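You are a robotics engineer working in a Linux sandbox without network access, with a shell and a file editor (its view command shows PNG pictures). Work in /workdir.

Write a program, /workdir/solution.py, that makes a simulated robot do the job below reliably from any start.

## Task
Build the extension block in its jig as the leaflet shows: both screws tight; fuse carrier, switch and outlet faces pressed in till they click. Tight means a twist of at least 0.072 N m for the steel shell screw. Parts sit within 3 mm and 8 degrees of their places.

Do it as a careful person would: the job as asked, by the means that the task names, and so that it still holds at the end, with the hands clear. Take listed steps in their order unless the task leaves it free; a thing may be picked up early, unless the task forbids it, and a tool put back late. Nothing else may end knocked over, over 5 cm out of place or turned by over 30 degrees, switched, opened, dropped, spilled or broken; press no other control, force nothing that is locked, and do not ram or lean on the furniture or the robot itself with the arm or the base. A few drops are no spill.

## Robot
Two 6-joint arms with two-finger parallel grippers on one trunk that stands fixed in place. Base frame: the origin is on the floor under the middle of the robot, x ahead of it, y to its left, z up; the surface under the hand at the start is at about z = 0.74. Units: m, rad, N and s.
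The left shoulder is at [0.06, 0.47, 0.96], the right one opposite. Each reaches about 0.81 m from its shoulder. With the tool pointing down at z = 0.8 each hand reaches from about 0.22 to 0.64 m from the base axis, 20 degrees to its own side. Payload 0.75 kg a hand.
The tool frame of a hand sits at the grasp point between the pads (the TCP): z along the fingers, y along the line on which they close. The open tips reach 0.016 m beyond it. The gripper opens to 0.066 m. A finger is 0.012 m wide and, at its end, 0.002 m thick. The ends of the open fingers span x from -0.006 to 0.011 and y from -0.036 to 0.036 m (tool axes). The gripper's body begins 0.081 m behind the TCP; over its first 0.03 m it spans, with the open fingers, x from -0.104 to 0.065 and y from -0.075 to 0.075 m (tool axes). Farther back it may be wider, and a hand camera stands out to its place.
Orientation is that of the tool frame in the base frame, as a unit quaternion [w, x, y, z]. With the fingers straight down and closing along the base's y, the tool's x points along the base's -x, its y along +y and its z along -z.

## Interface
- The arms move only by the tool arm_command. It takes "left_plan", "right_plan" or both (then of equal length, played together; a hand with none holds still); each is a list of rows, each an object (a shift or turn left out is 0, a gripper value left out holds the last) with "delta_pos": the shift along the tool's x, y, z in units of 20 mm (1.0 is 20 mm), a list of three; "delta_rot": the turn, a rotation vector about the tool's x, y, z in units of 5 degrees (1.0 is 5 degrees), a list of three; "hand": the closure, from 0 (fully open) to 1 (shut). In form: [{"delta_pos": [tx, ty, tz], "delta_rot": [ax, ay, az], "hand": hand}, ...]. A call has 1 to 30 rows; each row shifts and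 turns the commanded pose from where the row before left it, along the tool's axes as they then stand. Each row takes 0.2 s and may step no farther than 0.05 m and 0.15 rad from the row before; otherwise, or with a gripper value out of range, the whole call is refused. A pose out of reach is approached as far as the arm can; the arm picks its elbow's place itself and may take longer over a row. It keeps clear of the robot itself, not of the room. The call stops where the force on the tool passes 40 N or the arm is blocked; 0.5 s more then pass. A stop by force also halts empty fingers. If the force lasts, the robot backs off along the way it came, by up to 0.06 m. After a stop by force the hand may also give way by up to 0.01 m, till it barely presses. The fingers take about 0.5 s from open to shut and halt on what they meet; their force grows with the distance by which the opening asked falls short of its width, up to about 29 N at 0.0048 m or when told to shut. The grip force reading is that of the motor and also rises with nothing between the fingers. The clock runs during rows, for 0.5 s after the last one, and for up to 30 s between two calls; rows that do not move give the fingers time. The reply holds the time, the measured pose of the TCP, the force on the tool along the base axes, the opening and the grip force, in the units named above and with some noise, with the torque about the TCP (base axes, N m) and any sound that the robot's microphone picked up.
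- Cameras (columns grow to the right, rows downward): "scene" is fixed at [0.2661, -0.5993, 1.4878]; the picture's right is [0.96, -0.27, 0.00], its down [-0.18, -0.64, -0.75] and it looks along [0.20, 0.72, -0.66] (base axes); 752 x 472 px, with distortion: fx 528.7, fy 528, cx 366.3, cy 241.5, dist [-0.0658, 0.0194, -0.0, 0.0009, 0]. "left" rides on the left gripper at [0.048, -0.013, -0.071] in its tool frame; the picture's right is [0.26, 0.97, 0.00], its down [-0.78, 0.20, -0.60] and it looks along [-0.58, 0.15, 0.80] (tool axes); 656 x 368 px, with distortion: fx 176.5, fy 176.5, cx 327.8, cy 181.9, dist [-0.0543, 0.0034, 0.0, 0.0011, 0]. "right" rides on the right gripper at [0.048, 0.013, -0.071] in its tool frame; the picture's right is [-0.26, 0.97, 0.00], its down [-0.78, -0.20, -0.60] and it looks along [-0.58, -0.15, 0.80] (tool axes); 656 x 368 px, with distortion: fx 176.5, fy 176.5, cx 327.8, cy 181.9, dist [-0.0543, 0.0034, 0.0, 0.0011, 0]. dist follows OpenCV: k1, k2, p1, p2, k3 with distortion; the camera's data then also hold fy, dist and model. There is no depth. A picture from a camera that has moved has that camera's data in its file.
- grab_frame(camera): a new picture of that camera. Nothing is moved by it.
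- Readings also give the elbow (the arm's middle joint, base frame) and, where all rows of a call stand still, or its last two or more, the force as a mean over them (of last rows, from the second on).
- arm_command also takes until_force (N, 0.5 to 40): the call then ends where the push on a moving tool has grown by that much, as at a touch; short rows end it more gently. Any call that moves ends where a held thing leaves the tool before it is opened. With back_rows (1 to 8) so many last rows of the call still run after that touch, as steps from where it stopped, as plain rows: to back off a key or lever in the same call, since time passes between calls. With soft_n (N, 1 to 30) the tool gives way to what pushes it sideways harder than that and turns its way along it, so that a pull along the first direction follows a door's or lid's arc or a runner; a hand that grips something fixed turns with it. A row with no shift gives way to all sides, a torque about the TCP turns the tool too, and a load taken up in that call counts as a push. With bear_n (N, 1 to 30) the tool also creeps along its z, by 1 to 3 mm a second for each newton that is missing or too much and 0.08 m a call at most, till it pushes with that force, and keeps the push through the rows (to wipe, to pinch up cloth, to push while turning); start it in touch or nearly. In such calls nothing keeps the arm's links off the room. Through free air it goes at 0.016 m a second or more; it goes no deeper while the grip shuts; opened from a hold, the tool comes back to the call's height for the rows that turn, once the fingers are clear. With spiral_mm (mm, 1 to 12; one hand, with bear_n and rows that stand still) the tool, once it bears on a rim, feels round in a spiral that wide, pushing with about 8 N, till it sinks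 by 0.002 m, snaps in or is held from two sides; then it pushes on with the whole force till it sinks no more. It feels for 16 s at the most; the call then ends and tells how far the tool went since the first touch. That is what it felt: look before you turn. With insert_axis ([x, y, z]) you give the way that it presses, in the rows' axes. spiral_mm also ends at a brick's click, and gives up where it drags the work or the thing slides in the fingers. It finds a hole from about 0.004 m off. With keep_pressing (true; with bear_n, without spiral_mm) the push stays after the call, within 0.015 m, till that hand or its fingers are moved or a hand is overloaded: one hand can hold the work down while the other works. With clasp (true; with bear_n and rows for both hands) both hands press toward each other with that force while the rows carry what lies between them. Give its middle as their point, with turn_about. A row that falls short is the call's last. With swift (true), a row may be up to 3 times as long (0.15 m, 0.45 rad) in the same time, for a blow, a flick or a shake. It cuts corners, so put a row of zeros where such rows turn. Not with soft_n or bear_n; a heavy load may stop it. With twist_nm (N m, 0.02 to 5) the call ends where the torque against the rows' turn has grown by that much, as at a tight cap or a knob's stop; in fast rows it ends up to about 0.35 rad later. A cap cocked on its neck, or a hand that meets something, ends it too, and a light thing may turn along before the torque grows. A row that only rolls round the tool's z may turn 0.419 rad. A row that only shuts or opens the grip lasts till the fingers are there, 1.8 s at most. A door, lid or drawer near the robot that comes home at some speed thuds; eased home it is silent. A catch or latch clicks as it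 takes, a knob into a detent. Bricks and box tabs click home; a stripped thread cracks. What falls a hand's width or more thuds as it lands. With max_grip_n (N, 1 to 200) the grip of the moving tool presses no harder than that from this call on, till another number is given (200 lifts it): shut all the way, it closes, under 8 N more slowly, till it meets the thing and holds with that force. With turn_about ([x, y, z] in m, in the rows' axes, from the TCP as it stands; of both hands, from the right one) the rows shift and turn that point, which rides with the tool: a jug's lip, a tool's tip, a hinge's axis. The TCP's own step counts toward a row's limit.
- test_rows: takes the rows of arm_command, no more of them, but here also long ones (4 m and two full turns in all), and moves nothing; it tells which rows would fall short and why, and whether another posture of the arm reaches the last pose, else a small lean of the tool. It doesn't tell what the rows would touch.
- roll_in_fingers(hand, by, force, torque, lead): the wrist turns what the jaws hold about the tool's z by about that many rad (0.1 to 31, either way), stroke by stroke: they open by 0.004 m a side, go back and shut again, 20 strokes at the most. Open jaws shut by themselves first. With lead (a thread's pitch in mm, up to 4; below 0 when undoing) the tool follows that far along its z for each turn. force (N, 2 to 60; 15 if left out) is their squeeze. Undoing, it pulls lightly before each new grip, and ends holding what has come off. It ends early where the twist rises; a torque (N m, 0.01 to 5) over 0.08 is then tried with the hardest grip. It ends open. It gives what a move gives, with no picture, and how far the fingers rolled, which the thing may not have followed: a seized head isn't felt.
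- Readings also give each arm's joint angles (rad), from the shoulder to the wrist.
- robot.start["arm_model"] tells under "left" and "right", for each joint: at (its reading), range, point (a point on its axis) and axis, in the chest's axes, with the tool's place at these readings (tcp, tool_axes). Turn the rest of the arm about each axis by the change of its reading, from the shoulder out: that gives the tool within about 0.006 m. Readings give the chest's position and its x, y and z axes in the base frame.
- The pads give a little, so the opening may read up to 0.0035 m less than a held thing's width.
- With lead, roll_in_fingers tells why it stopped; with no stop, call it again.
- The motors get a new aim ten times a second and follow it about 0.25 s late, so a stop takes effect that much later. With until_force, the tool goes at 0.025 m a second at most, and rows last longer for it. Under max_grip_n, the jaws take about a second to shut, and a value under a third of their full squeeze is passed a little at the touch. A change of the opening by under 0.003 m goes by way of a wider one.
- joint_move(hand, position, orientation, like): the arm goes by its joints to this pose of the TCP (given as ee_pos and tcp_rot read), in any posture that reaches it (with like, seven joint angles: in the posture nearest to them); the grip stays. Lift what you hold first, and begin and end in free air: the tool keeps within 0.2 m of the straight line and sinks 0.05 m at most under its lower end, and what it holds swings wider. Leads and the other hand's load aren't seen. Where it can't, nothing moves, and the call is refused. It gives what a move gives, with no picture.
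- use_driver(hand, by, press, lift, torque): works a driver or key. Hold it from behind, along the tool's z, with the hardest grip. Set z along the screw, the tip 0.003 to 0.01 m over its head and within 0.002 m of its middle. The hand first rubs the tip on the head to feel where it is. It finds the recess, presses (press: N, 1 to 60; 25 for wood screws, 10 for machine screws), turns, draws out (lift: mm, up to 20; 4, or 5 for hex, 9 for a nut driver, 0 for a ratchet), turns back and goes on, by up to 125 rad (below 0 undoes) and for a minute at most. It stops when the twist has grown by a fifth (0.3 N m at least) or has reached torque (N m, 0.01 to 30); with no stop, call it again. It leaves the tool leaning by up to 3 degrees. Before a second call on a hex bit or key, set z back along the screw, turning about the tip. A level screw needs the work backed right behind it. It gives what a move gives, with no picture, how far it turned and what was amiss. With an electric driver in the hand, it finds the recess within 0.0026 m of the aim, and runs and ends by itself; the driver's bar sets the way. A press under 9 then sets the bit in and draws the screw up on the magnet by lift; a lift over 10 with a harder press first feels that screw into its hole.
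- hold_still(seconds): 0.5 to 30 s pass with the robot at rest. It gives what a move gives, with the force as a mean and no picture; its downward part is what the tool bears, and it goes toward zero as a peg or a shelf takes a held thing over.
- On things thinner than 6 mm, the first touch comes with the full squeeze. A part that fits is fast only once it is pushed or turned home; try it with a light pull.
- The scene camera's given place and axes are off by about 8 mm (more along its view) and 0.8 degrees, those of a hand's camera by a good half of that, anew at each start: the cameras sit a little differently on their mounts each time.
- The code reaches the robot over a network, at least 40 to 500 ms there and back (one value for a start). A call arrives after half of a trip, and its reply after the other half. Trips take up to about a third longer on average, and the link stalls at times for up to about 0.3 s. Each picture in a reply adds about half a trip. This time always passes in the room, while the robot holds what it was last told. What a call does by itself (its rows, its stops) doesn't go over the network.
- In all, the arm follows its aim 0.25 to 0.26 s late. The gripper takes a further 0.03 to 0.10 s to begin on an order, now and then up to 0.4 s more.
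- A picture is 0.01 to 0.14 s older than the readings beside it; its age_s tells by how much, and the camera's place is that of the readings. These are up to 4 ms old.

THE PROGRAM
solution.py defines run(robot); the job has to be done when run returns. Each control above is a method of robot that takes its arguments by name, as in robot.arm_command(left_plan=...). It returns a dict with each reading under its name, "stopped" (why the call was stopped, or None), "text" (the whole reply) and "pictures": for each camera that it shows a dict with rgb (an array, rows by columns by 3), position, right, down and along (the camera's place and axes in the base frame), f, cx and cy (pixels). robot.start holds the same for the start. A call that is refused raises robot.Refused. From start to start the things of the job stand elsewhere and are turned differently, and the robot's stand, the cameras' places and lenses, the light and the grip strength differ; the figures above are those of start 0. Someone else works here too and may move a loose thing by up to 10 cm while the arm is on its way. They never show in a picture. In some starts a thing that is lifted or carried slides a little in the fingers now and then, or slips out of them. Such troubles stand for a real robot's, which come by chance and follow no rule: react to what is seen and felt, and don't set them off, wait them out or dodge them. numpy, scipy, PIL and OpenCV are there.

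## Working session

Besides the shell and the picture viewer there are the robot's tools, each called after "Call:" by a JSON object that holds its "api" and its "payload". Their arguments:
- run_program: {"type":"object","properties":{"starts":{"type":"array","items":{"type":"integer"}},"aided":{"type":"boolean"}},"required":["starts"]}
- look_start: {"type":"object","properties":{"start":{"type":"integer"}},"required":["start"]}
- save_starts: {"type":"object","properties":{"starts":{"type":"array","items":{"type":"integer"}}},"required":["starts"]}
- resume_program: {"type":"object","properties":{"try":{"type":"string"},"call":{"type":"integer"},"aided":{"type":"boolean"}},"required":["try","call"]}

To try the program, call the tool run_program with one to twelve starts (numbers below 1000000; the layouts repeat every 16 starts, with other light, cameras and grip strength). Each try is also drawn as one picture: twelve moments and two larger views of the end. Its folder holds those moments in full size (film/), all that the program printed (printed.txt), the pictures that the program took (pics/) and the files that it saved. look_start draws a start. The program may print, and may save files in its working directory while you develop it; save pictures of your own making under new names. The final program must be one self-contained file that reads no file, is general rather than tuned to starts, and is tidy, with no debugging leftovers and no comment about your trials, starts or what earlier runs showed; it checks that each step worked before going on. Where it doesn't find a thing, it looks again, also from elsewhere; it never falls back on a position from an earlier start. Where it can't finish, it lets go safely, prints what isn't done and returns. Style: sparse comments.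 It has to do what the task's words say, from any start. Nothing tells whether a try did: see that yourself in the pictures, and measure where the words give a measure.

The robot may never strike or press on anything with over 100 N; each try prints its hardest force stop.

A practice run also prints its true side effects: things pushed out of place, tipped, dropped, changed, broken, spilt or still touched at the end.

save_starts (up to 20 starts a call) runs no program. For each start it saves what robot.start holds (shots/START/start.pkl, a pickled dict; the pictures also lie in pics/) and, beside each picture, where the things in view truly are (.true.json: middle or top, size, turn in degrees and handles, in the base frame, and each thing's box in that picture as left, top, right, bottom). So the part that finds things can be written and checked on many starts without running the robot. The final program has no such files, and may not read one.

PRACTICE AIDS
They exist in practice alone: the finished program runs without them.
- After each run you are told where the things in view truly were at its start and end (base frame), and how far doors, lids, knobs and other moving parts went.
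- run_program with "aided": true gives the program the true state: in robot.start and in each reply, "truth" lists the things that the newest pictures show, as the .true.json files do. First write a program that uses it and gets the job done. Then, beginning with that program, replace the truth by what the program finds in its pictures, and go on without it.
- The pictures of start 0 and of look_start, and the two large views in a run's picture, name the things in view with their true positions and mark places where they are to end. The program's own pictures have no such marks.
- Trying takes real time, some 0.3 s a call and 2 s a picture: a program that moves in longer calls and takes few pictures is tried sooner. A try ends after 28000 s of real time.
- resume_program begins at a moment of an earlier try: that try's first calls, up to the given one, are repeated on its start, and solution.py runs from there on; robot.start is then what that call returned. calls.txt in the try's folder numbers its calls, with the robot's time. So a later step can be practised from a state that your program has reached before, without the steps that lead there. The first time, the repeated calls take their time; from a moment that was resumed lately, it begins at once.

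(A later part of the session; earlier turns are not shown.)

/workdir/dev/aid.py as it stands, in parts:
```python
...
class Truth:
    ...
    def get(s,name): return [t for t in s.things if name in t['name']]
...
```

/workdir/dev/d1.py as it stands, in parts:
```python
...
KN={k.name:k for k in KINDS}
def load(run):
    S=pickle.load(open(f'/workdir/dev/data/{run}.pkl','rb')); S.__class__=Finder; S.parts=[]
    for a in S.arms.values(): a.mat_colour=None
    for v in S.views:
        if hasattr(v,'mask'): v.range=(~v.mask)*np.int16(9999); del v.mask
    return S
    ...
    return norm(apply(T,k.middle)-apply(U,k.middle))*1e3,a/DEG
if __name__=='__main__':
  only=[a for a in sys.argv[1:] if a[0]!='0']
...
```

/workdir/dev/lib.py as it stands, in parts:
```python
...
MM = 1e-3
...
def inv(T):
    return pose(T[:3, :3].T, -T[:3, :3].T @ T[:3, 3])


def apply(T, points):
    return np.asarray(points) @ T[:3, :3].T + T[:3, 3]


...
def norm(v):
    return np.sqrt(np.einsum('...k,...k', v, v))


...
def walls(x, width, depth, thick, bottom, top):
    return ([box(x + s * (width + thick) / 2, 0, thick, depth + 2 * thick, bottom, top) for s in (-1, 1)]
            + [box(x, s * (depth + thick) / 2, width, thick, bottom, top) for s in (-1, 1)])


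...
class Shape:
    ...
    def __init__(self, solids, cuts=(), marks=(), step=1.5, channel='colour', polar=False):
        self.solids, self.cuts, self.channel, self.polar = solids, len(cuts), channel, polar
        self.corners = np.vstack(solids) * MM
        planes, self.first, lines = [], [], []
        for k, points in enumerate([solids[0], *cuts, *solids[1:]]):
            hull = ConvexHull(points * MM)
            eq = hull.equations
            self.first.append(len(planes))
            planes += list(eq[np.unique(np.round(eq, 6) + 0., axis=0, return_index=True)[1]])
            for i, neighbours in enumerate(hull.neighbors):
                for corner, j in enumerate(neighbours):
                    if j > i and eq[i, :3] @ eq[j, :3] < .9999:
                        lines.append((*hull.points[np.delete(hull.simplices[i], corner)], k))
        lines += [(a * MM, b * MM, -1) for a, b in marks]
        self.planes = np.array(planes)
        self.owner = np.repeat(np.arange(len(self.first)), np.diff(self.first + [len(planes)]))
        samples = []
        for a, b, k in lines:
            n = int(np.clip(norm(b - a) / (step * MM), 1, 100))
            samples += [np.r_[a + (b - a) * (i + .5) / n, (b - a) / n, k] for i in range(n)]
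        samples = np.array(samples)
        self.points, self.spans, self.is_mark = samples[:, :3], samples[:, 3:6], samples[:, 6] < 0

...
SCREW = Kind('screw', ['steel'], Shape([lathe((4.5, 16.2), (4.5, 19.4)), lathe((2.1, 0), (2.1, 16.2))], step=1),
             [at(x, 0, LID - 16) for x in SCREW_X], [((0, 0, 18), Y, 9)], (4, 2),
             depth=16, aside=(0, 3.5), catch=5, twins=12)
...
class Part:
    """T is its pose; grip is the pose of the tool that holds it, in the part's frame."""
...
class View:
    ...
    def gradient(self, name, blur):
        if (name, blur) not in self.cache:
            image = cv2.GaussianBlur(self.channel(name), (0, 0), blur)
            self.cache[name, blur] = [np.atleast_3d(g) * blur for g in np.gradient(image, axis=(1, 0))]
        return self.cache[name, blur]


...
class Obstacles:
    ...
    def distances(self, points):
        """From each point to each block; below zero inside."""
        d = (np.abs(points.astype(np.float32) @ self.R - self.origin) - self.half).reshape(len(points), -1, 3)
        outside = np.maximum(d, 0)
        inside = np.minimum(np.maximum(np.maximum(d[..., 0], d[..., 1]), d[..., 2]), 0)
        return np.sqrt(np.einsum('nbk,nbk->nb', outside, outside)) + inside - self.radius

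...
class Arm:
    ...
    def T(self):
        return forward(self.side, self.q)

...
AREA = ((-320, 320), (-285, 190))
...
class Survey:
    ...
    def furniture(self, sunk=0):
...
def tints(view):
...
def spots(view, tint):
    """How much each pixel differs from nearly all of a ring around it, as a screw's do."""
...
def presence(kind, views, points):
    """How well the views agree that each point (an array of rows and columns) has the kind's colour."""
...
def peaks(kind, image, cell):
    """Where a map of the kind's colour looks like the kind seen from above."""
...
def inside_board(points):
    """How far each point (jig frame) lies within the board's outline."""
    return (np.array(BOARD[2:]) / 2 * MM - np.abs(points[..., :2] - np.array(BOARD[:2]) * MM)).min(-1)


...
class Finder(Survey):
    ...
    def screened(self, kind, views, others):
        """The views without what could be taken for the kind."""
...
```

View /workdir/v/a.png

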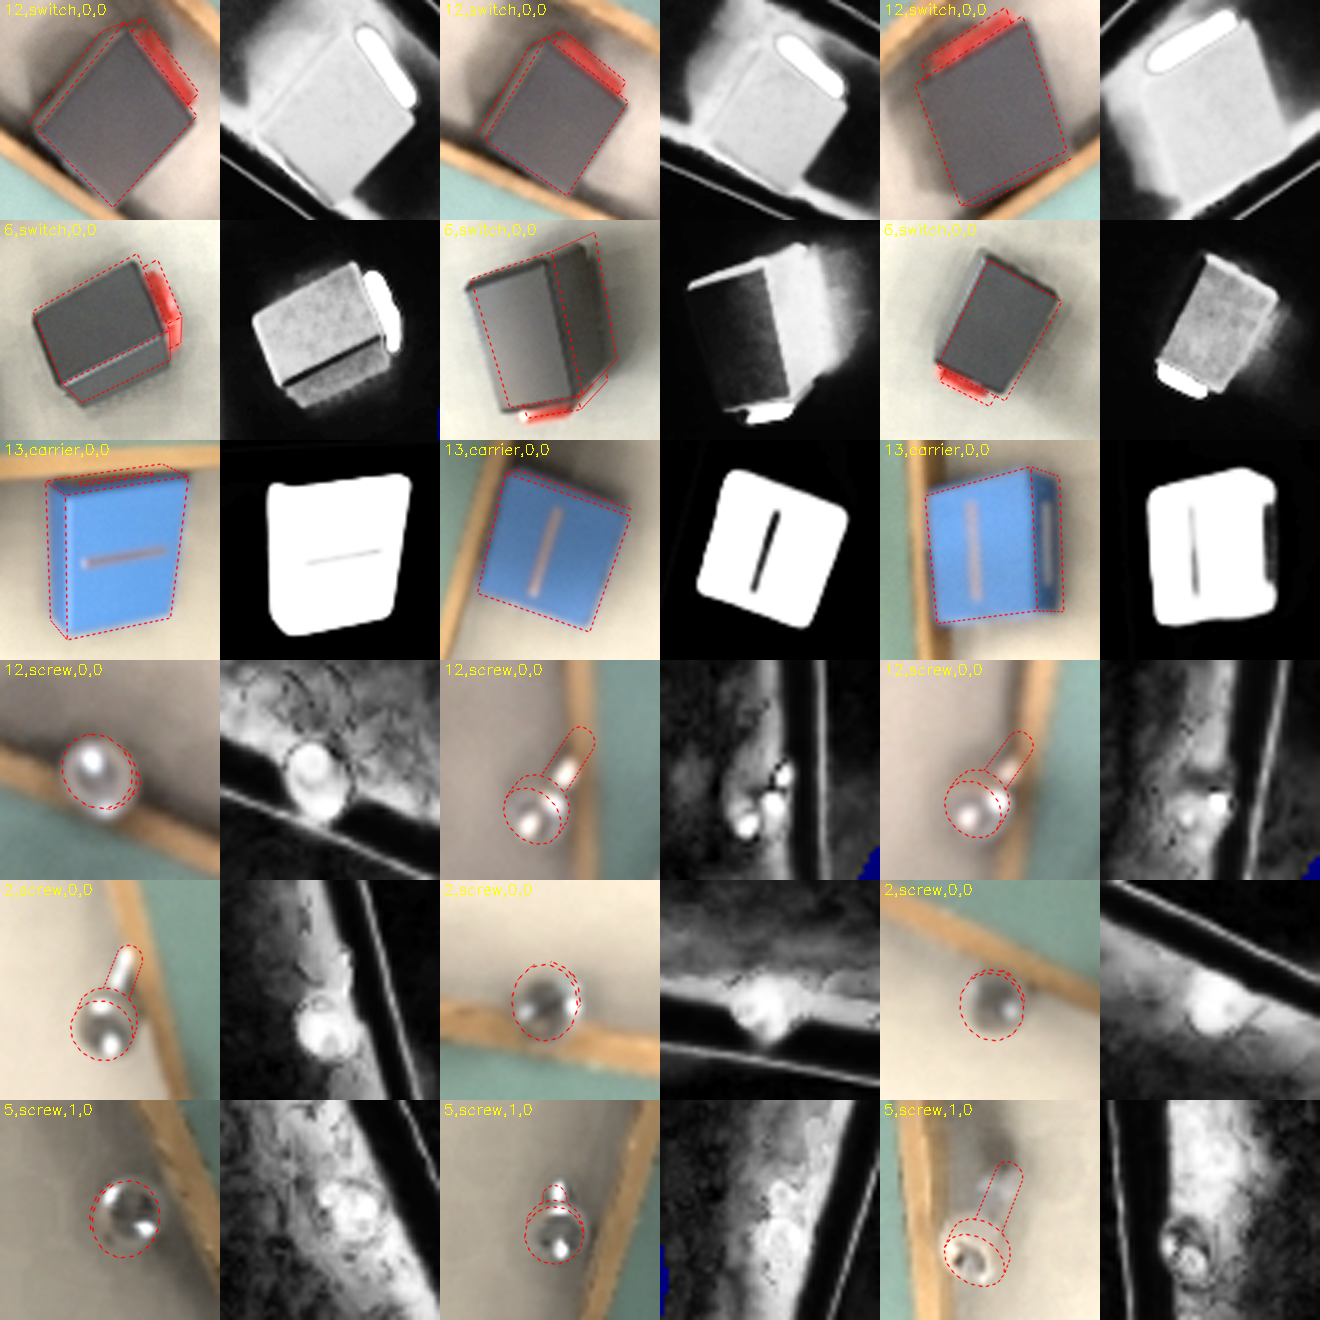

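```bash
cd /workdir/dev; cat > e1.py <<'E'
from d1 import *
import lib
def corners(tint,sig,s0):
    gy,gx=np.gradient(tint[...,2]); a,b,c=(cv2.GaussianBlur(p,(0,0),sig) for p in(gx*gx,gx*gy,gy*gy))
    s=np.maximum((a+c)/2-np.sqrt(((a-c)/2)**2+b*b),0); return s/(s+s0**2)
def neutral(tint): return 1/(1+((tint[...,0]-.22)/.1)**4+((tint[...,1]-.03)/.08)**4)
def glint(tint):
    L=cv2.GaussianBlur(tint[...,2],(0,0),.8); gy,gx=np.gradient(L); gyy,gyx=np.gradient(gy); gxx=np.gradient(gx,axis=1)
    s=np.maximum(np.abs(gxx+gyy)/2-np.sqrt(((gxx-gyy)/2)**2+gyx**2),0); s=cv2.GaussianBlur(s*s,(0,0),2); return s/(s+.006**2)
F={'old':lambda v,t:spots(v,t),'cor':lambda v,t:corners(t,2,.02)*neutral(t),'cor3':lambda v,t:corners(t,1.5,.03)*neutral(t),'gl':lambda v,t:glint(t)*neutral(t),'mix':lambda v,t:corners(t,2,.015)*spots(v,t),'mixg':lambda v,t:glint(t)*spots(v,t)}
if __name__=='__main__':
  for run in sys.argv[1:]:
    S=load(run); others=[Part(KN[n],T) for n,T in S.true if n!='screw']; true=[apply(T,[0,0,.017 if T[2,2]>.9 else .012]) for n,T in S.true if n=='screw']
    xs,ys=(np.arange(lo+12,hi-12,2) for lo,hi in AREA); ground=apply(S.home,np.stack([*np.meshgrid(xs,ys),np.zeros((len(ys),len(xs)))],-1)*MM); ground[...,2]-=.012*(inside_board(apply(inv(S.jig),ground))<0)
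    views=S.screened(SCREW,S.views,others); T=[tints(v) for v in views]; walls=Obstacles([b for b in S.furniture() if b.name in('leaflet','neighbour')]); out=[]
    for name,f in F.items():
        for v,t in zip(views,T): v.cache.update(mat=0,steel=(255*f(v,t)).astype(np.uint8))
        sc=np.max([peaks(SCREW,presence(SCREW,views,ground+Z*h),.002) for h in(.004,.017)],0); got={}; false=[]
        for i in range(40):
            p=np.unravel_index(sc.argmax(),sc.shape); s=sc[p]; sc[norm(ground-ground[p])<.014]=0; d=[norm((ground[p]-c)[:2]) for c in true]
            if min(d)<.012: got.setdefault(np.argmin(d),(s,len(false)))
            elif min(d)>.025 and walls.distances(ground[p][None]+.01*Z).min()>0: false.append((s,(apply(inv(S.jig),ground[p])[:2]*1e3).round().astype(int)))
        w=min([got.get(k,(0,99)) for k in range(2)]); out.append(f'{name} {w[0]:.2f}/{false[0][0]:.2f} r{w[1]}'+(f' {false[0][1]}' if name=='gl' else ''))
    print(run[2:].replace('_start','_'),' | '.join(out),flush=True)
E
python3 e1.py 007_start0 008_start1 011_start2 010_start2 008_start3 011_start5 011_start6 007_start7 > o1.txt & python3 e1.py 011_start8 008_start9 008_start10 008_start11 011_start12 011_start13 011_start15 010_start4 > o2.txt; wait; cat o1.txt o2.txt
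```

```text
7_0 old 0.46/0.52 r4 | cor 0.50/0.41 r0 | cor3 0.43/0.26 r0 | gl 0.48/0.37 r0 [-298  133] | mix 0.41/0.34 r0 | mixg 0.36/0.31 r0
8_1 old 0.50/0.55 r1 | cor 0.69/0.52 r0 | cor3 0.56/0.37 r0 | gl 0.64/0.49 r0 [216 175] | mix 0.48/0.36 r0 | mixg 0.45/0.32 r0
1_2 old 0.00/0.54 r99 | cor 0.34/0.44 r6 | cor3 0.24/0.29 r4 | gl 0.28/0.39 r8 [-160 -155] | mix 0.23/0.34 r9 | mixg 0.20/0.31 r2
0_2 old 0.33/0.54 r32 | cor 0.51/0.46 r0 | cor3 0.41/0.32 r0 | gl 0.45/0.44 r0 [-246 -155] | mix 0.29/0.34 r5 | mixg 0.25/0.30 r2
8_3 old 0.39/0.51 r19 | cor 0.33/0.44 r10 | cor3 0.30/0.29 r0 | gl 0.32/0.34 r4 [-308   21] | mix 0.36/0.37 r1 | mixg 0.33/0.27 r0
1_5 old 0.47/0.49 r2 | cor 0.74/0.64 r0 | cor3 0.63/0.51 r0 | gl 0.67/0.62 r0 [100 129] | mix 0.43/0.43 r0 | mixg 0.40/0.31 r0
1_6 old 0.40/0.60 r16 | cor 0.54/0.55 r1 | cor3 0.49/0.36 r0 | gl 0.52/0.44 r0 [ 12 177] | mix 0.35/0.36 r2 | mixg 0.32/0.33 r1
7_7 old 0.42/0.58 r12 | cor 0.57/0.51 r0 | cor3 0.52/0.34 r0 | gl 0.55/0.43 r0 [-18 173] | mix 0.39/0.43 r1 | mixg 0.35/0.27 r0
1_8 old 0.52/0.52 r0 | cor 0.61/0.61 r1 | cor3 0.53/0.46 r0 | gl 0.57/0.58 r1 [  2 177] | mix 0.49/0.39 r0 | mixg 0.45/0.34 r0
8_9 old 0.35/0.62 r29 | cor 0.00/0.59 r99 | cor3 0.25/0.48 r22 | gl 0.29/0.45 r30 [-308   95] | mix 0.31/0.44 r12 | mixg 0.26/0.33 r8
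8_10 old 0.49/0.47 r0 | cor 0.46/0.61 r3 | cor3 0.43/0.46 r1 | gl 0.45/0.54 r2 [202 129] | mix 0.48/0.40 r0 | mixg 0.46/0.34 r0
8_11 old 0.51/0.55 r4 | cor 0.49/0.55 r4 | cor3 0.44/0.39 r0 | gl 0.47/0.50 r2 [236 119] | mix 0.48/0.38 r0 | mixg 0.45/0.34 r0
1_12 old 0.39/0.48 r11 | cor 0.47/0.57 r3 | cor3 0.38/0.41 r1 | gl 0.40/0.47 r3 [-308 -145] | mix 0.34/0.39 r5 | mixg 0.30/0.33 r2
1_13 old 0.00/0.50 r99 | cor 0.42/0.40 r0 | cor3 0.33/0.30 r0 | gl 0.34/0.37 r2 [-244 -155] | mix 0.20/0.35 r16 | mixg 0.17/0.31 r8
1_15 old 0.37/0.49 r18 | cor 0.50/0.55 r1 | cor3 0.46/0.38 r0 | gl 0.48/0.45 r0 [-308 -137] | mix 0.36/0.42 r1 | mixg 0.34/0.38 r1
0_4 old 0.53/0.54 r1 | cor 0.54/0.58 r2 | cor3 0.50/0.43 r0 | gl 0.52/0.50 r0 [  6 133] | mix 0.49/0.43 r0 | mixg 0.43/0.28 r0
```

```bash
cd /workdir; wc -l src/*.py; cat src/00_geometry.py src/10_shapes.py src/15_parts.py
```

```text
   145 src/00_geometry.py
   147 src/10_shapes.py
    92 src/15_parts.py
   203 src/20_vision.py
    74 src/30_room.py
   252 src/40_arm.py
   192 src/50_survey.py
   324 src/55_finding.py
   246 src/60_handling.py
   113 src/70_board.py
   141 src/80_assembly.py
    51 src/85_screws.py
  1980 total
"""Builds the extension block: finds the parts, pulls the jig within reach, assembles, pushes the jig back."""
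import copy
import functools
import itertools
import re
from types import SimpleNamespace as Record

import cv2
import numpy as np
from scipy.spatial import ConvexHull
from scipy.spatial.transform import Rotation

MM = 1e-3
DEG = np.pi / 180
X, Y, Z = np.eye(3)
RANDOM = np.random.default_rng(0)


# ---------------------------------------------------------------- geometry

def rot(vector):
    return cv2.Rodrigues(np.array(vector, float))[0]


def rotvec(R):
    return cv2.Rodrigues(np.ascontiguousarray(R[:3, :3]))[0].ravel()


def pose(R=None, p=(0, 0, 0)):
    T = np.eye(4)
    T[:3, 3] = p
    if R is not None:
        T[:3, :3] = R
    return T


def at(x=0, y=0, z=0, yaw=0):
    return pose(rot(Z * yaw), np.array([x, y, z]) * MM)


def inv(T):
    return pose(T[:3, :3].T, -T[:3, :3].T @ T[:3, 3])


def apply(T, points):
    return np.asarray(points) @ T[:3, :3].T + T[:3, 3]


def shifted(T, shift):
    return pose(T[:3, :3], T[:3, 3] + shift)


def nudged(T, step, pivot=None):
    """T shifted by step[:3] and turned by step[3:] about the pivot, all in the outer frame's axes."""
    R = rot(step[3:])
    pivot = T[:3, 3] if pivot is None else pivot
    return pose(R @ T[:3, :3], pivot + R @ (T[:3, 3] - pivot) + step[:3])


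def gap(A, B):
    """The step that takes A to B."""
    return np.r_[B[:3, 3] - A[:3, 3], rotvec(B[:3, :3] @ A[:3, :3].T)]


def norm(v):
    return np.sqrt(np.einsum('...k,...k', v, v))


def unit(v):
    return v / (norm(v)[..., None] + 1e-12)


def wrap(angle):
    return (angle + np.pi) % (2 * np.pi) - np.pi


def yaw_of(T):
    return np.arctan2(T[1, 0], T[0, 0])


def level(angle):
    return np.array([np.cos(angle), np.sin(angle), 0])


def downward(yaw, pitch=0, lean=0):
    """Tool axes with the camera's side toward yaw; a positive pitch lowers the camera's side."""
    return rot(Z * yaw) @ np.diag([1., -1, -1]) @ rot(X * lean) @ rot(-Y * pitch)


# ---------------------------------------------------------------- arm kinematics

SHOULDER = {'left': np.array([.06, .47, .96]), 'right': np.array([.06, -.47, .96])}
UPPER_ARM, FOREARM, HAND = np.array([.05955, 0, .3]), .3, .19975
LOWEST = np.array([-2.9, -1.7, .5, -2.9, .3, -2.95])
HIGHEST = np.array([2.9, 1.18, 2.9, 2.9, 2.12, 2.95])


def chain(side, q):
    """Tool pose, elbow, wrist and joint axes."""
    waist = rot(Z * q[0])
    elbow = SHOULDER[side] + waist @ rot(Y * q[1]) @ UPPER_ARM
    forearm = waist @ rot(Y * (q[1] + q[2])) @ rot(Z * q[3])
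    wrist = elbow + FOREARM * forearm[:, 2]
    R = forearm @ rot(Y * q[4]) @ rot(Z * q[5])
    axes = np.array([Z, waist[:, 1], waist[:, 1], forearm[:, 2], forearm[:, 1], R[:, 2]])
    return pose(R, wrist + HAND * R[:, 2]), elbow, wrist, axes


def forward(side, q):
    return chain(side, q)[0]


def jacobian(side, q, point):
    _, elbow, wrist, axes = chain(side, q)
    origins = np.array([SHOULDER[side], SHOULDER[side], elbow, wrist, wrist, wrist])
    return np.c_[np.cross(axes, point - origins), axes].T


def inverse(side, T):
    """Joint angles for a tool pose or an array of them; beyond reach the elbow comes out straight."""
    w = T[..., :3, 3] - HAND * T[..., :3, 2] - SHOULDER[side]
    length, crank = norm(UPPER_ARM), np.arctan2(UPPER_ARM[0], UPPER_ARM[2])
    bend = np.arccos(np.clip((norm(w) ** 2 - length ** 2 - FOREARM ** 2) / (2 * length * FOREARM), -1, 1))
    waist = np.arctan2(w[..., 1], w[..., 0])
    lift = (np.arctan2(norm(w[..., :2]), w[..., 2]) - crank
            - np.arctan2(FOREARM * np.sin(bend), length + FOREARM * np.cos(bend)))
    c, s, C, S = np.cos(waist), np.sin(waist), np.cos(lift + bend + crank), np.sin(lift + bend + crank)
    M = np.stack([c * C, s * C, -S, -s, c, 0 * c, c * S, s * S, C], -1).reshape(*w.shape, 3) @ T[..., :3, :3]
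    return np.stack([waist, lift, bend + crank, np.arctan2(M[..., 1, 2], M[..., 0, 2]),
                     np.arccos(np.clip(M[..., 2, 2], -1, 1)), np.arctan2(M[..., 2, 1], -M[..., 2, 0])], -1)


def allowed(q):
    return ((q > LOWEST) & (q < HIGHEST)).all(-1)


def awkwardness(side, T):
    """The cost of working at each tool pose: near the ends of the joints' ranges or with the hand aslant."""
    q = inverse(side, T)
    bend, wrist, roll, slant = q[..., 2], q[..., 4], np.abs(q[..., 5]), 1 + T[..., 2, 2]
    excess = [3 * (.85 - bend), 4 * (bend - 2.1), 4 * (.65 - wrist), 2 * (roll - 2.5)]
    possible = allowed(q) & (bend > .62) & (wrist > .4) & (roll < 2.8) & (slant < .5)
    return np.where(possible, np.maximum(excess, 0).sum(0) + 4 * slant, np.inf)


# ---------------------------------------------------------------- shapes (mm)

def box(x, y, width, depth, bottom, top):
    return np.array(list(itertools.product((x - width / 2, x + width / 2), (y - depth / 2, y + depth / 2),
                                           (bottom, top))), float)


def slab(width, depth, radius, bottom, top):
    arc = np.linspace(0, np.pi / 2, 4)
    return np.array([[i * (width / 2 - radius + radius * np.cos(a)), j * (depth / 2 - radius + radius * np.sin(a)), z]
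                     for i in (-1, 1) for j in (-1, 1) for a in arc for z in (bottom, top)])


def lathe(*profile, x=0, sides=12):
    angles = np.arange(sides) * 2 * np.pi / sides
    return np.array([[x + r * np.cos(a), r * np.sin(a), z] for a in angles for r, z in profile])


def walls(x, width, depth, thick, bottom, top):
    return ([box(x + s * (width + thick) / 2, 0, thick, depth + 2 * thick, bottom, top) for s in (-1, 1)]
            + [box(x, s * (depth + thick) / 2, width, thick, bottom, top) for s in (-1, 1)])


def outline(x, y, width, depth, z):
    corners = box(x, y, width, depth, z, z)[[0, 2, 6, 4]]
    return [(corners[k - 1], corners[k]) for k in range(4)]


def fill(x, y, z, step):
    """Points over the surface of a box given by its three ranges."""
    axes = [np.linspace(a, b, 1 + int(np.ceil((b - a) / step))) for a, b in (x, y, z)]
    points = np.array(list(itertools.product(*axes)))
    return points[((points == points.min(0)) | (points == points.max(0))).any(1)]


class Shape:
    """The first convex solid less the cuts, plus the other solids; marks are lines drawn on it."""

    def __init__(self, solids, cuts=(), marks=(), step=1.5, channel='colour', polar=False):
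        self.solids, self.cuts, self.channel, self.polar = solids, len(cuts), channel, polar
        self.corners = np.vstack(solids) * MM
        planes, self.first, lines = [], [], []
        for k, points in enumerate([solids[0], *cuts, *solids[1:]]):
            hull = ConvexHull(points * MM)
            eq = hull.equations
            self.first.append(len(planes))
            planes += list(eq[np.unique(np.round(eq, 6) + 0., axis=0, return_index=True)[1]])
            for i, neighbours in enumerate(hull.neighbors):
                for corner, j in enumerate(neighbours):
                    if j > i and eq[i, :3] @ eq[j, :3] < .9999:
                        lines.append((*hull.points[np.delete(hull.simplices[i], corner)], k))
        lines += [(a * MM, b * MM, -1) for a, b in marks]
        self.planes = np.array(planes)
        self.owner = np.repeat(np.arange(len(self.first)), np.diff(self.first + [len(planes)]))
        samples = []
        for a, b, k in lines:
            n = int(np.clip(norm(b - a) / (step * MM), 1, 100))
            samples += [np.r_[a + (b - a) * (i + .5) / n, (b - a) / n, k] for i in range(n)]
        samples = np.array(samples)
        self.points, self.spans, self.is_mark = samples[:, :3], samples[:, 3:6], samples[:, 6] < 0

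    def holds(self, points):
        within = np.maximum.reduceat(points @ self.planes[:, :3].T + self.planes[:, 3], self.first, axis=1) < 0
        return within[:, 0] & ~within[:, 1:self.cuts + 1].any(1) | within[:, self.cuts + 1:].any(1)

    def cast(self, origin, rays):
        """Distance (9 where nothing is hit), surface normal and solid along each ray."""
        slope = (rays @ self.planes[:, :3].T).astype(np.float32)
        slope[slope == 0] = 1e-12
        t = -(self.planes[:, :3] @ origin + self.planes[:, 3]).astype(np.float32) / slope
        enter = np.maximum.reduceat(np.where(slope < 0, t, -9), self.first, axis=1)
        leave = np.minimum.reduceat(np.where(slope > 0, t, 9), self.first, axis=1)
        n, row = self.cuts + 1, np.arange(len(rays))
        through = np.zeros(len(rays), int)
        for _ in range(min(self.cuts, 3)):
            exits = np.where((enter[:, 1:n] < enter[:, :1] + 2e-6) & (leave[:, 1:n] > enter[:, :1]), leave[:, 1:n], -9)
            cut = exits.argmax(1)
            inside = exits[row, cut] > 0
            enter[inside, 0], through[inside] = exits[row, cut][inside], cut[inside] + 1
        enter[(enter > leave - 2e-6) | (enter < 0)] = 9
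        enter[:, 1:n] = 9
        solid = enter.argmin(1)
        depth = enter[row, solid]
        solid = np.where(solid == 0, through, solid)
        face = np.where(self.owner == solid[:, None], np.abs(t - depth[:, None]), 99).argmin(1)
        normal = self.planes[face, :3] * np.where((solid > 0) & (solid < n), -1, 1)[:, None]
        return depth, normal, np.where(depth < 9, solid, -1)

    def edges(self, T, view):
        """The edge samples that the view shows; each one's side vector points to the farther surface."""
        i = np.flatnonzero(view.sees(apply(T, self.points)))
        origin = apply(inv(T), view.T[:3, 3])
        distance = norm(self.points[i] - origin)
        ray = unit(self.points[i] - origin)
        side = np.cross(ray, unit(self.spans[i]))
        across, side = norm(side), unit(side)
        a, b = (self.cast(origin, ray + s * side * 4e-5 / distance[:, None]) for s in (1, -1))
        swap = a[0] < b[0]
        jump = np.abs(a[0] - b[0]) > 8e-4
        keep = ((np.abs(np.minimum(a[0], b[0]) - distance) < 6e-4) & (across > .15)
                & (jump | ((a[1] * b[1]).sum(1) < .8) | self.is_mark[i]))
        outer = np.maximum(a[0], b[0]) > 8
        far_up = (np.where(swap, b[1][:, 2], a[1][:, 2]) > .9) & ~outer
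        near_up = np.where(swap, a[1][:, 2], b[1][:, 2]) > .9
        shade = np.where(near_up & (~far_up | jump), -1, np.where(far_up & ~near_up & ~jump, 1, 0))
        return Record(points=self.points[i][keep], spans=self.spans[i][keep], outer=outer[keep], shade=shade[keep],
                      side=(side * np.where(swap, -1, 1)[:, None])[keep], mark=self.is_mark[i][keep])


# The jig's frame: origin under the middle of the lower shell, x toward the cord, y away from the robot.
FLOOR, RIM, LID = 2.6, 16, 30
SCREW_X, FACE_X, FUSE_X, SWITCH_X, SLEEVE_X, STRIP_X, STRIP_Y = (-100, 79), (-71, -37, -3), 28, 56, 97, -37, 9.5
MAT, BOARD = (0, -45, 526, 240), (0, -45, 536, 250)
BOARD_THICKNESS = 12
BENCH_FRONT = -.28
STOPS = [box(s * 115.5, 0, 10, 28, 0, 6) for s in (-1, 1)] + [box(0, s * 33.5, 100, 10, 0, 6) for s in (-1, 1)]
FIXTURES = ([box(187, -33, 30, 26, 0, 6), box(172, -100, 56, 22, 0, 12), box(237, -107, 30, 30, 0, 58)]
            + [box(-205 + x, y, 10, 16, 0, 6) for x in (-40, 40) for y in (0, 40)])
LOWER_SOLIDS = ([slab(220, 56, 6, 0, RIM)]
                + [wall for x in SCREW_X for wall in walls(x, 4.8, 4.8, 2.6, FLOOR, 26.6)]
                + walls(FUSE_X, 12.5, 28.5, 2.7, FLOOR, 9.7) + walls(SWITCH_X, 20.5, 26.5, 2.7, FLOOR, 9.7)
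                + walls(SLEEVE_X, 14.5, 18.6, 2.6, FLOOR, 7.1)
                + [box(STRIP_X + x, a * STRIP_Y + b * 2.5, 4.7, 2.4, FLOOR, 9.2) for x in (-44, -16, 16, 44)
                   for a in (-1, 1) for b in (-1, 1)]
                + [box(STRIP_X + b * 49.7, a * STRIP_Y, 2.4, 6, FLOOR, 9.2) for a in (-1, 1) for b in (-1, 1)]
                + [box(a * 94, b * 23.3, 8, 2.4, FLOOR, 20) for a in (-1, 1) for b in (-1, 1)])
LOWER_CUTS = [slab(214, 50, 3, FLOOR, RIM), box(108.5, 0, 3, 13, 12, RIM)]
UPPER_CUTS = ([slab(214, 50, 3, 0, 11.4), box(FUSE_X, 0, 13.4, 29.4, 11, 14), box(SWITCH_X, 0, 21.4, 27.6, 11, 14)]
              + [box(x, 0, 26, 34, 11, 14) for x in FACE_X] + [lathe((2.5, 11), (2.5, 14), x=x) for x in SCREW_X])
LOWER = Shape(LOWER_SOLIDS, LOWER_CUTS, step=2.5, polar=True)
CLOSED = Shape([slab(220, 56, 6, 0, RIM + 13.8)], [cut + RIM * Z for cut in UPPER_CUTS], step=2)
MAT_SHAPE = Shape([box(*MAT, -.01, 0)], step=5, channel='green', polar=True)

# A finger in the tool's axes, from its pad's plane outward; the lines are its outline as the hand's camera sees it.
FINGER = [np.array([[-1.3, 0, 16], [8, 0, 16], [8.3, 2.4, 16], [-1.3, 2.4, 16], [-29, 7.7, -60], [24, 7.7, -60],
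                    [19, 25, -35], [-19, 25, -35], [24, 26, -60], [-29, 26, -60]]),
          np.array([[x, y, z] for y in (7, 26) for x, z in ((18, -38), (27, -46), (28, -56), (22, -85),
                                                            (-24, -85), (-24, -45))])]
PAD_X = 3.4
FINGER_LINES = [((-3.7, .7, 9.4), (-24, 6.4, -46.7), 14, 1), ((1.5, 0, 16), (5.2, 0, 16), 3, -1),
                ((9.4, 4.9, 10.5), (17, 21.7, -27.7), 12, -1)]


def on_finger(points, sign, width):
    return np.asarray(points, float) * [1, sign, 1] + [0, sign * width / MM / 2, 0]


def along_x(points, z):
    return points[:, [2, 1, 0]] + [0, 0, z]


def ring(y, radius, z):
    points = lathe((radius, z), sides=10) + [0, y, 0]
    return list(zip(points, np.roll(points, 1, 0)))


class Kind:
    """A sort of part. Its frame has the origin under its middle and the jig's axes when it is in place.

    holds: (point, closing axis, width); the first is the one to assemble with.
    bites: how far the fingertips may reach past that point.
    depth: how far the part sinks into its seat; catch: how much of that is left when it meets its snap or thread.
    aside: a place next to its seat where it stands on the rim.
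    patch: a box on the part and its colours, which tell its top from its bottom.
    """

    def __init__(self, name, colours, shape, seats, holds, bites, depth, aside=(0, 0), catch=0, twins=2, patch=None, holes=()):
        self.name, self.colours, self.shape, self.seats, self.patch = name, colours, shape, seats, patch
        self.depth, self.catch, self.aside = depth * MM, catch * MM, np.r_[aside, 0, 0] * MM
        self.low, self.high = shape.corners.min(0), shape.corners.max(0)
        self.middle, self.size = (self.low + self.high) / 2, norm(self.high - self.low)
        self.skin = fill(*zip(self.low, self.high), .012)
        inner = RANDOM.uniform(self.low, self.high, (600, 3))
        self.inner = inner[shape.holds(inner)][:70] - self.middle
        margin = .003 + .02 * self.size
        self.outer = fill(*zip(self.low - margin, self.high + margin), margin + .1 * self.size) - self.middle
        self.outer = np.vstack([self.outer] + [np.array(hole) * MM - self.middle for hole in holes])
        self.twins = [at(yaw=2 * np.pi * k / twins) for k in range(twins)]
        self.grips = []
        for (point, axis, width), angle, flip, bite, twin in itertools.product(
                holds, np.arange(-180, 180, 7.5) * DEG, (0, np.pi), bites, self.twins[:max(1, twins // 2)]):
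            R = rot(axis * angle) @ downward(flip + np.pi / 2 * axis[0])
            self.grips.append(Record(T=twin @ pose(R, (point + R @ [-PAD_X, 0, bite - 16]) * MM), width=width * MM,
                                     cost=.12 * (bites[0] - bite), seating=axis is holds[0][1] and R[2, 2] < -.6))


STRIP = Kind('contact strip', ['brass'],
             Shape([box(0, 0, 96, 2.1, 0, 12.6)] + [box(x, 0, 8, 4, 11.6, 18.6) for x in (-34, 0, 34)]),
             [at(STRIP_X, y, FLOOR) for y in (STRIP_Y, -STRIP_Y)], [((0, 0, 14), Y, 4)], (6, 3, 0),
             depth=6.6)
SWITCH = Kind('switch', ['black', 'slate', 'red'],
              Shape([box(0, 0, 19.6, 25.6, .2, 27.6), box(0, 0, 14.8, 20.3, 27.6, 31.5)]),
              [at(SWITCH_X, 0, FLOOR)], [((0, 0, 19), Y, 26), ((0, 0, 19), X, 20)], (8, 5, 2, -1),
              depth=7, aside=(1.6, 2), catch=4.4, patch=(box(0, 0, 16, 22, 28, 33), ['red']))
FUSE = Kind('fuse carrier', ['blue'], Shape([box(0, 0, 11.7, 27.6, .2, 29.8)], marks=outline(0, 0, 2.4, 16.5, 29.8)),
            [at(FUSE_X, 0, FLOOR)], [((0, 0, 20), Y, 28), ((0, 0, 20), X, 12)], (9, 5, 2, -1),
            depth=7, aside=(1.6, 2), catch=4.4,
            patch=(box(0, 0, 14, 19, 11, 13), ['brass', 'wood', 'bench', 'grey', 'slate', 'white', 'black']))
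SLEEVE = Kind('cord sleeve', ['grey', 'slate'],
              Shape([box(0, 0, 13.8, 17.5, .2, 19.6), along_x(lathe((6.7, 7), (4.1, 24.1)), 11.7)]),
              [at(SLEEVE_X, 0, FLOOR)], [((0, 0, 13), Y, 18), ((8.5, 0, 11.7), X, 31)], (6, 3, 0, -2),
              depth=4.4, aside=(-2.6, 0), twins=1)
UPPER = Kind('upper shell', ['white'], Shape([slab(220, 56, 6, 0, 13.8)], UPPER_CUTS, step=2),
             [at(0, 0, RIM)], [((x, 0, 8), Y, 56) for x in (3, -22, 28)], (5, 2),
             depth=5, twins=1,
             holes=[(x + a, b, 12) for x in FACE_X + (SWITCH_X,) for a in (-5, 0, 5) for b in (-8, -3, 3, 8)])
SCREW = Kind('screw', ['steel'], Shape([lathe((4.5, 16.2), (4.5, 19.4)), lathe((2.1, 0), (2.1, 16.2))], step=1),
             [at(x, 0, LID - 16) for x in SCREW_X], [((0, 0, 18), Y, 9)], (4, 2),
             depth=16, aside=(0, 3.5), catch=5, twins=12)
FACE = Kind('outlet face', ['pink'], Shape([slab(31, 38.8, 3, 6.8, 11.8), box(0, 0, 25, 33, 0, 6.8)],
                                           marks=ring(9.5, 2.4, 11.8) + ring(-9.5, 2.4, 11.8)),
            [at(x, 0, LID - 7) for x in FACE_X], [((0, 0, 9.5), Y, 39), ((0, 0, 9.5), X, 31)], (4, 1.5),
            depth=7, aside=(1.2, 2), catch=4)
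KINDS = STRIP, SWITCH, FUSE, SLEEVE, UPPER, SCREW, FACE


class Part:
    """T is its pose; grip is the pose of the tool that holds it, in the part's frame."""

    def __init__(self, kind, T):
        self.kind, self.seat, self.grip = kind, None, None
        self.place(T)

    def place(self, T):
        self.T = T
        if self.kind is SCREW and abs(T[2, 2]) < .9:
            self.T = T @ at(yaw=np.arctan2(T[2, 1], T[2, 0]))

    @property
    def centre(self):
        return apply(self.T, self.kind.middle)

    def block(self):
        return around(self.T, self.kind.shape.corners / MM, 'part')

    def solids(self):
        return [apply(self.T, solid * MM) for solid in self.kind.shape.solids]
```

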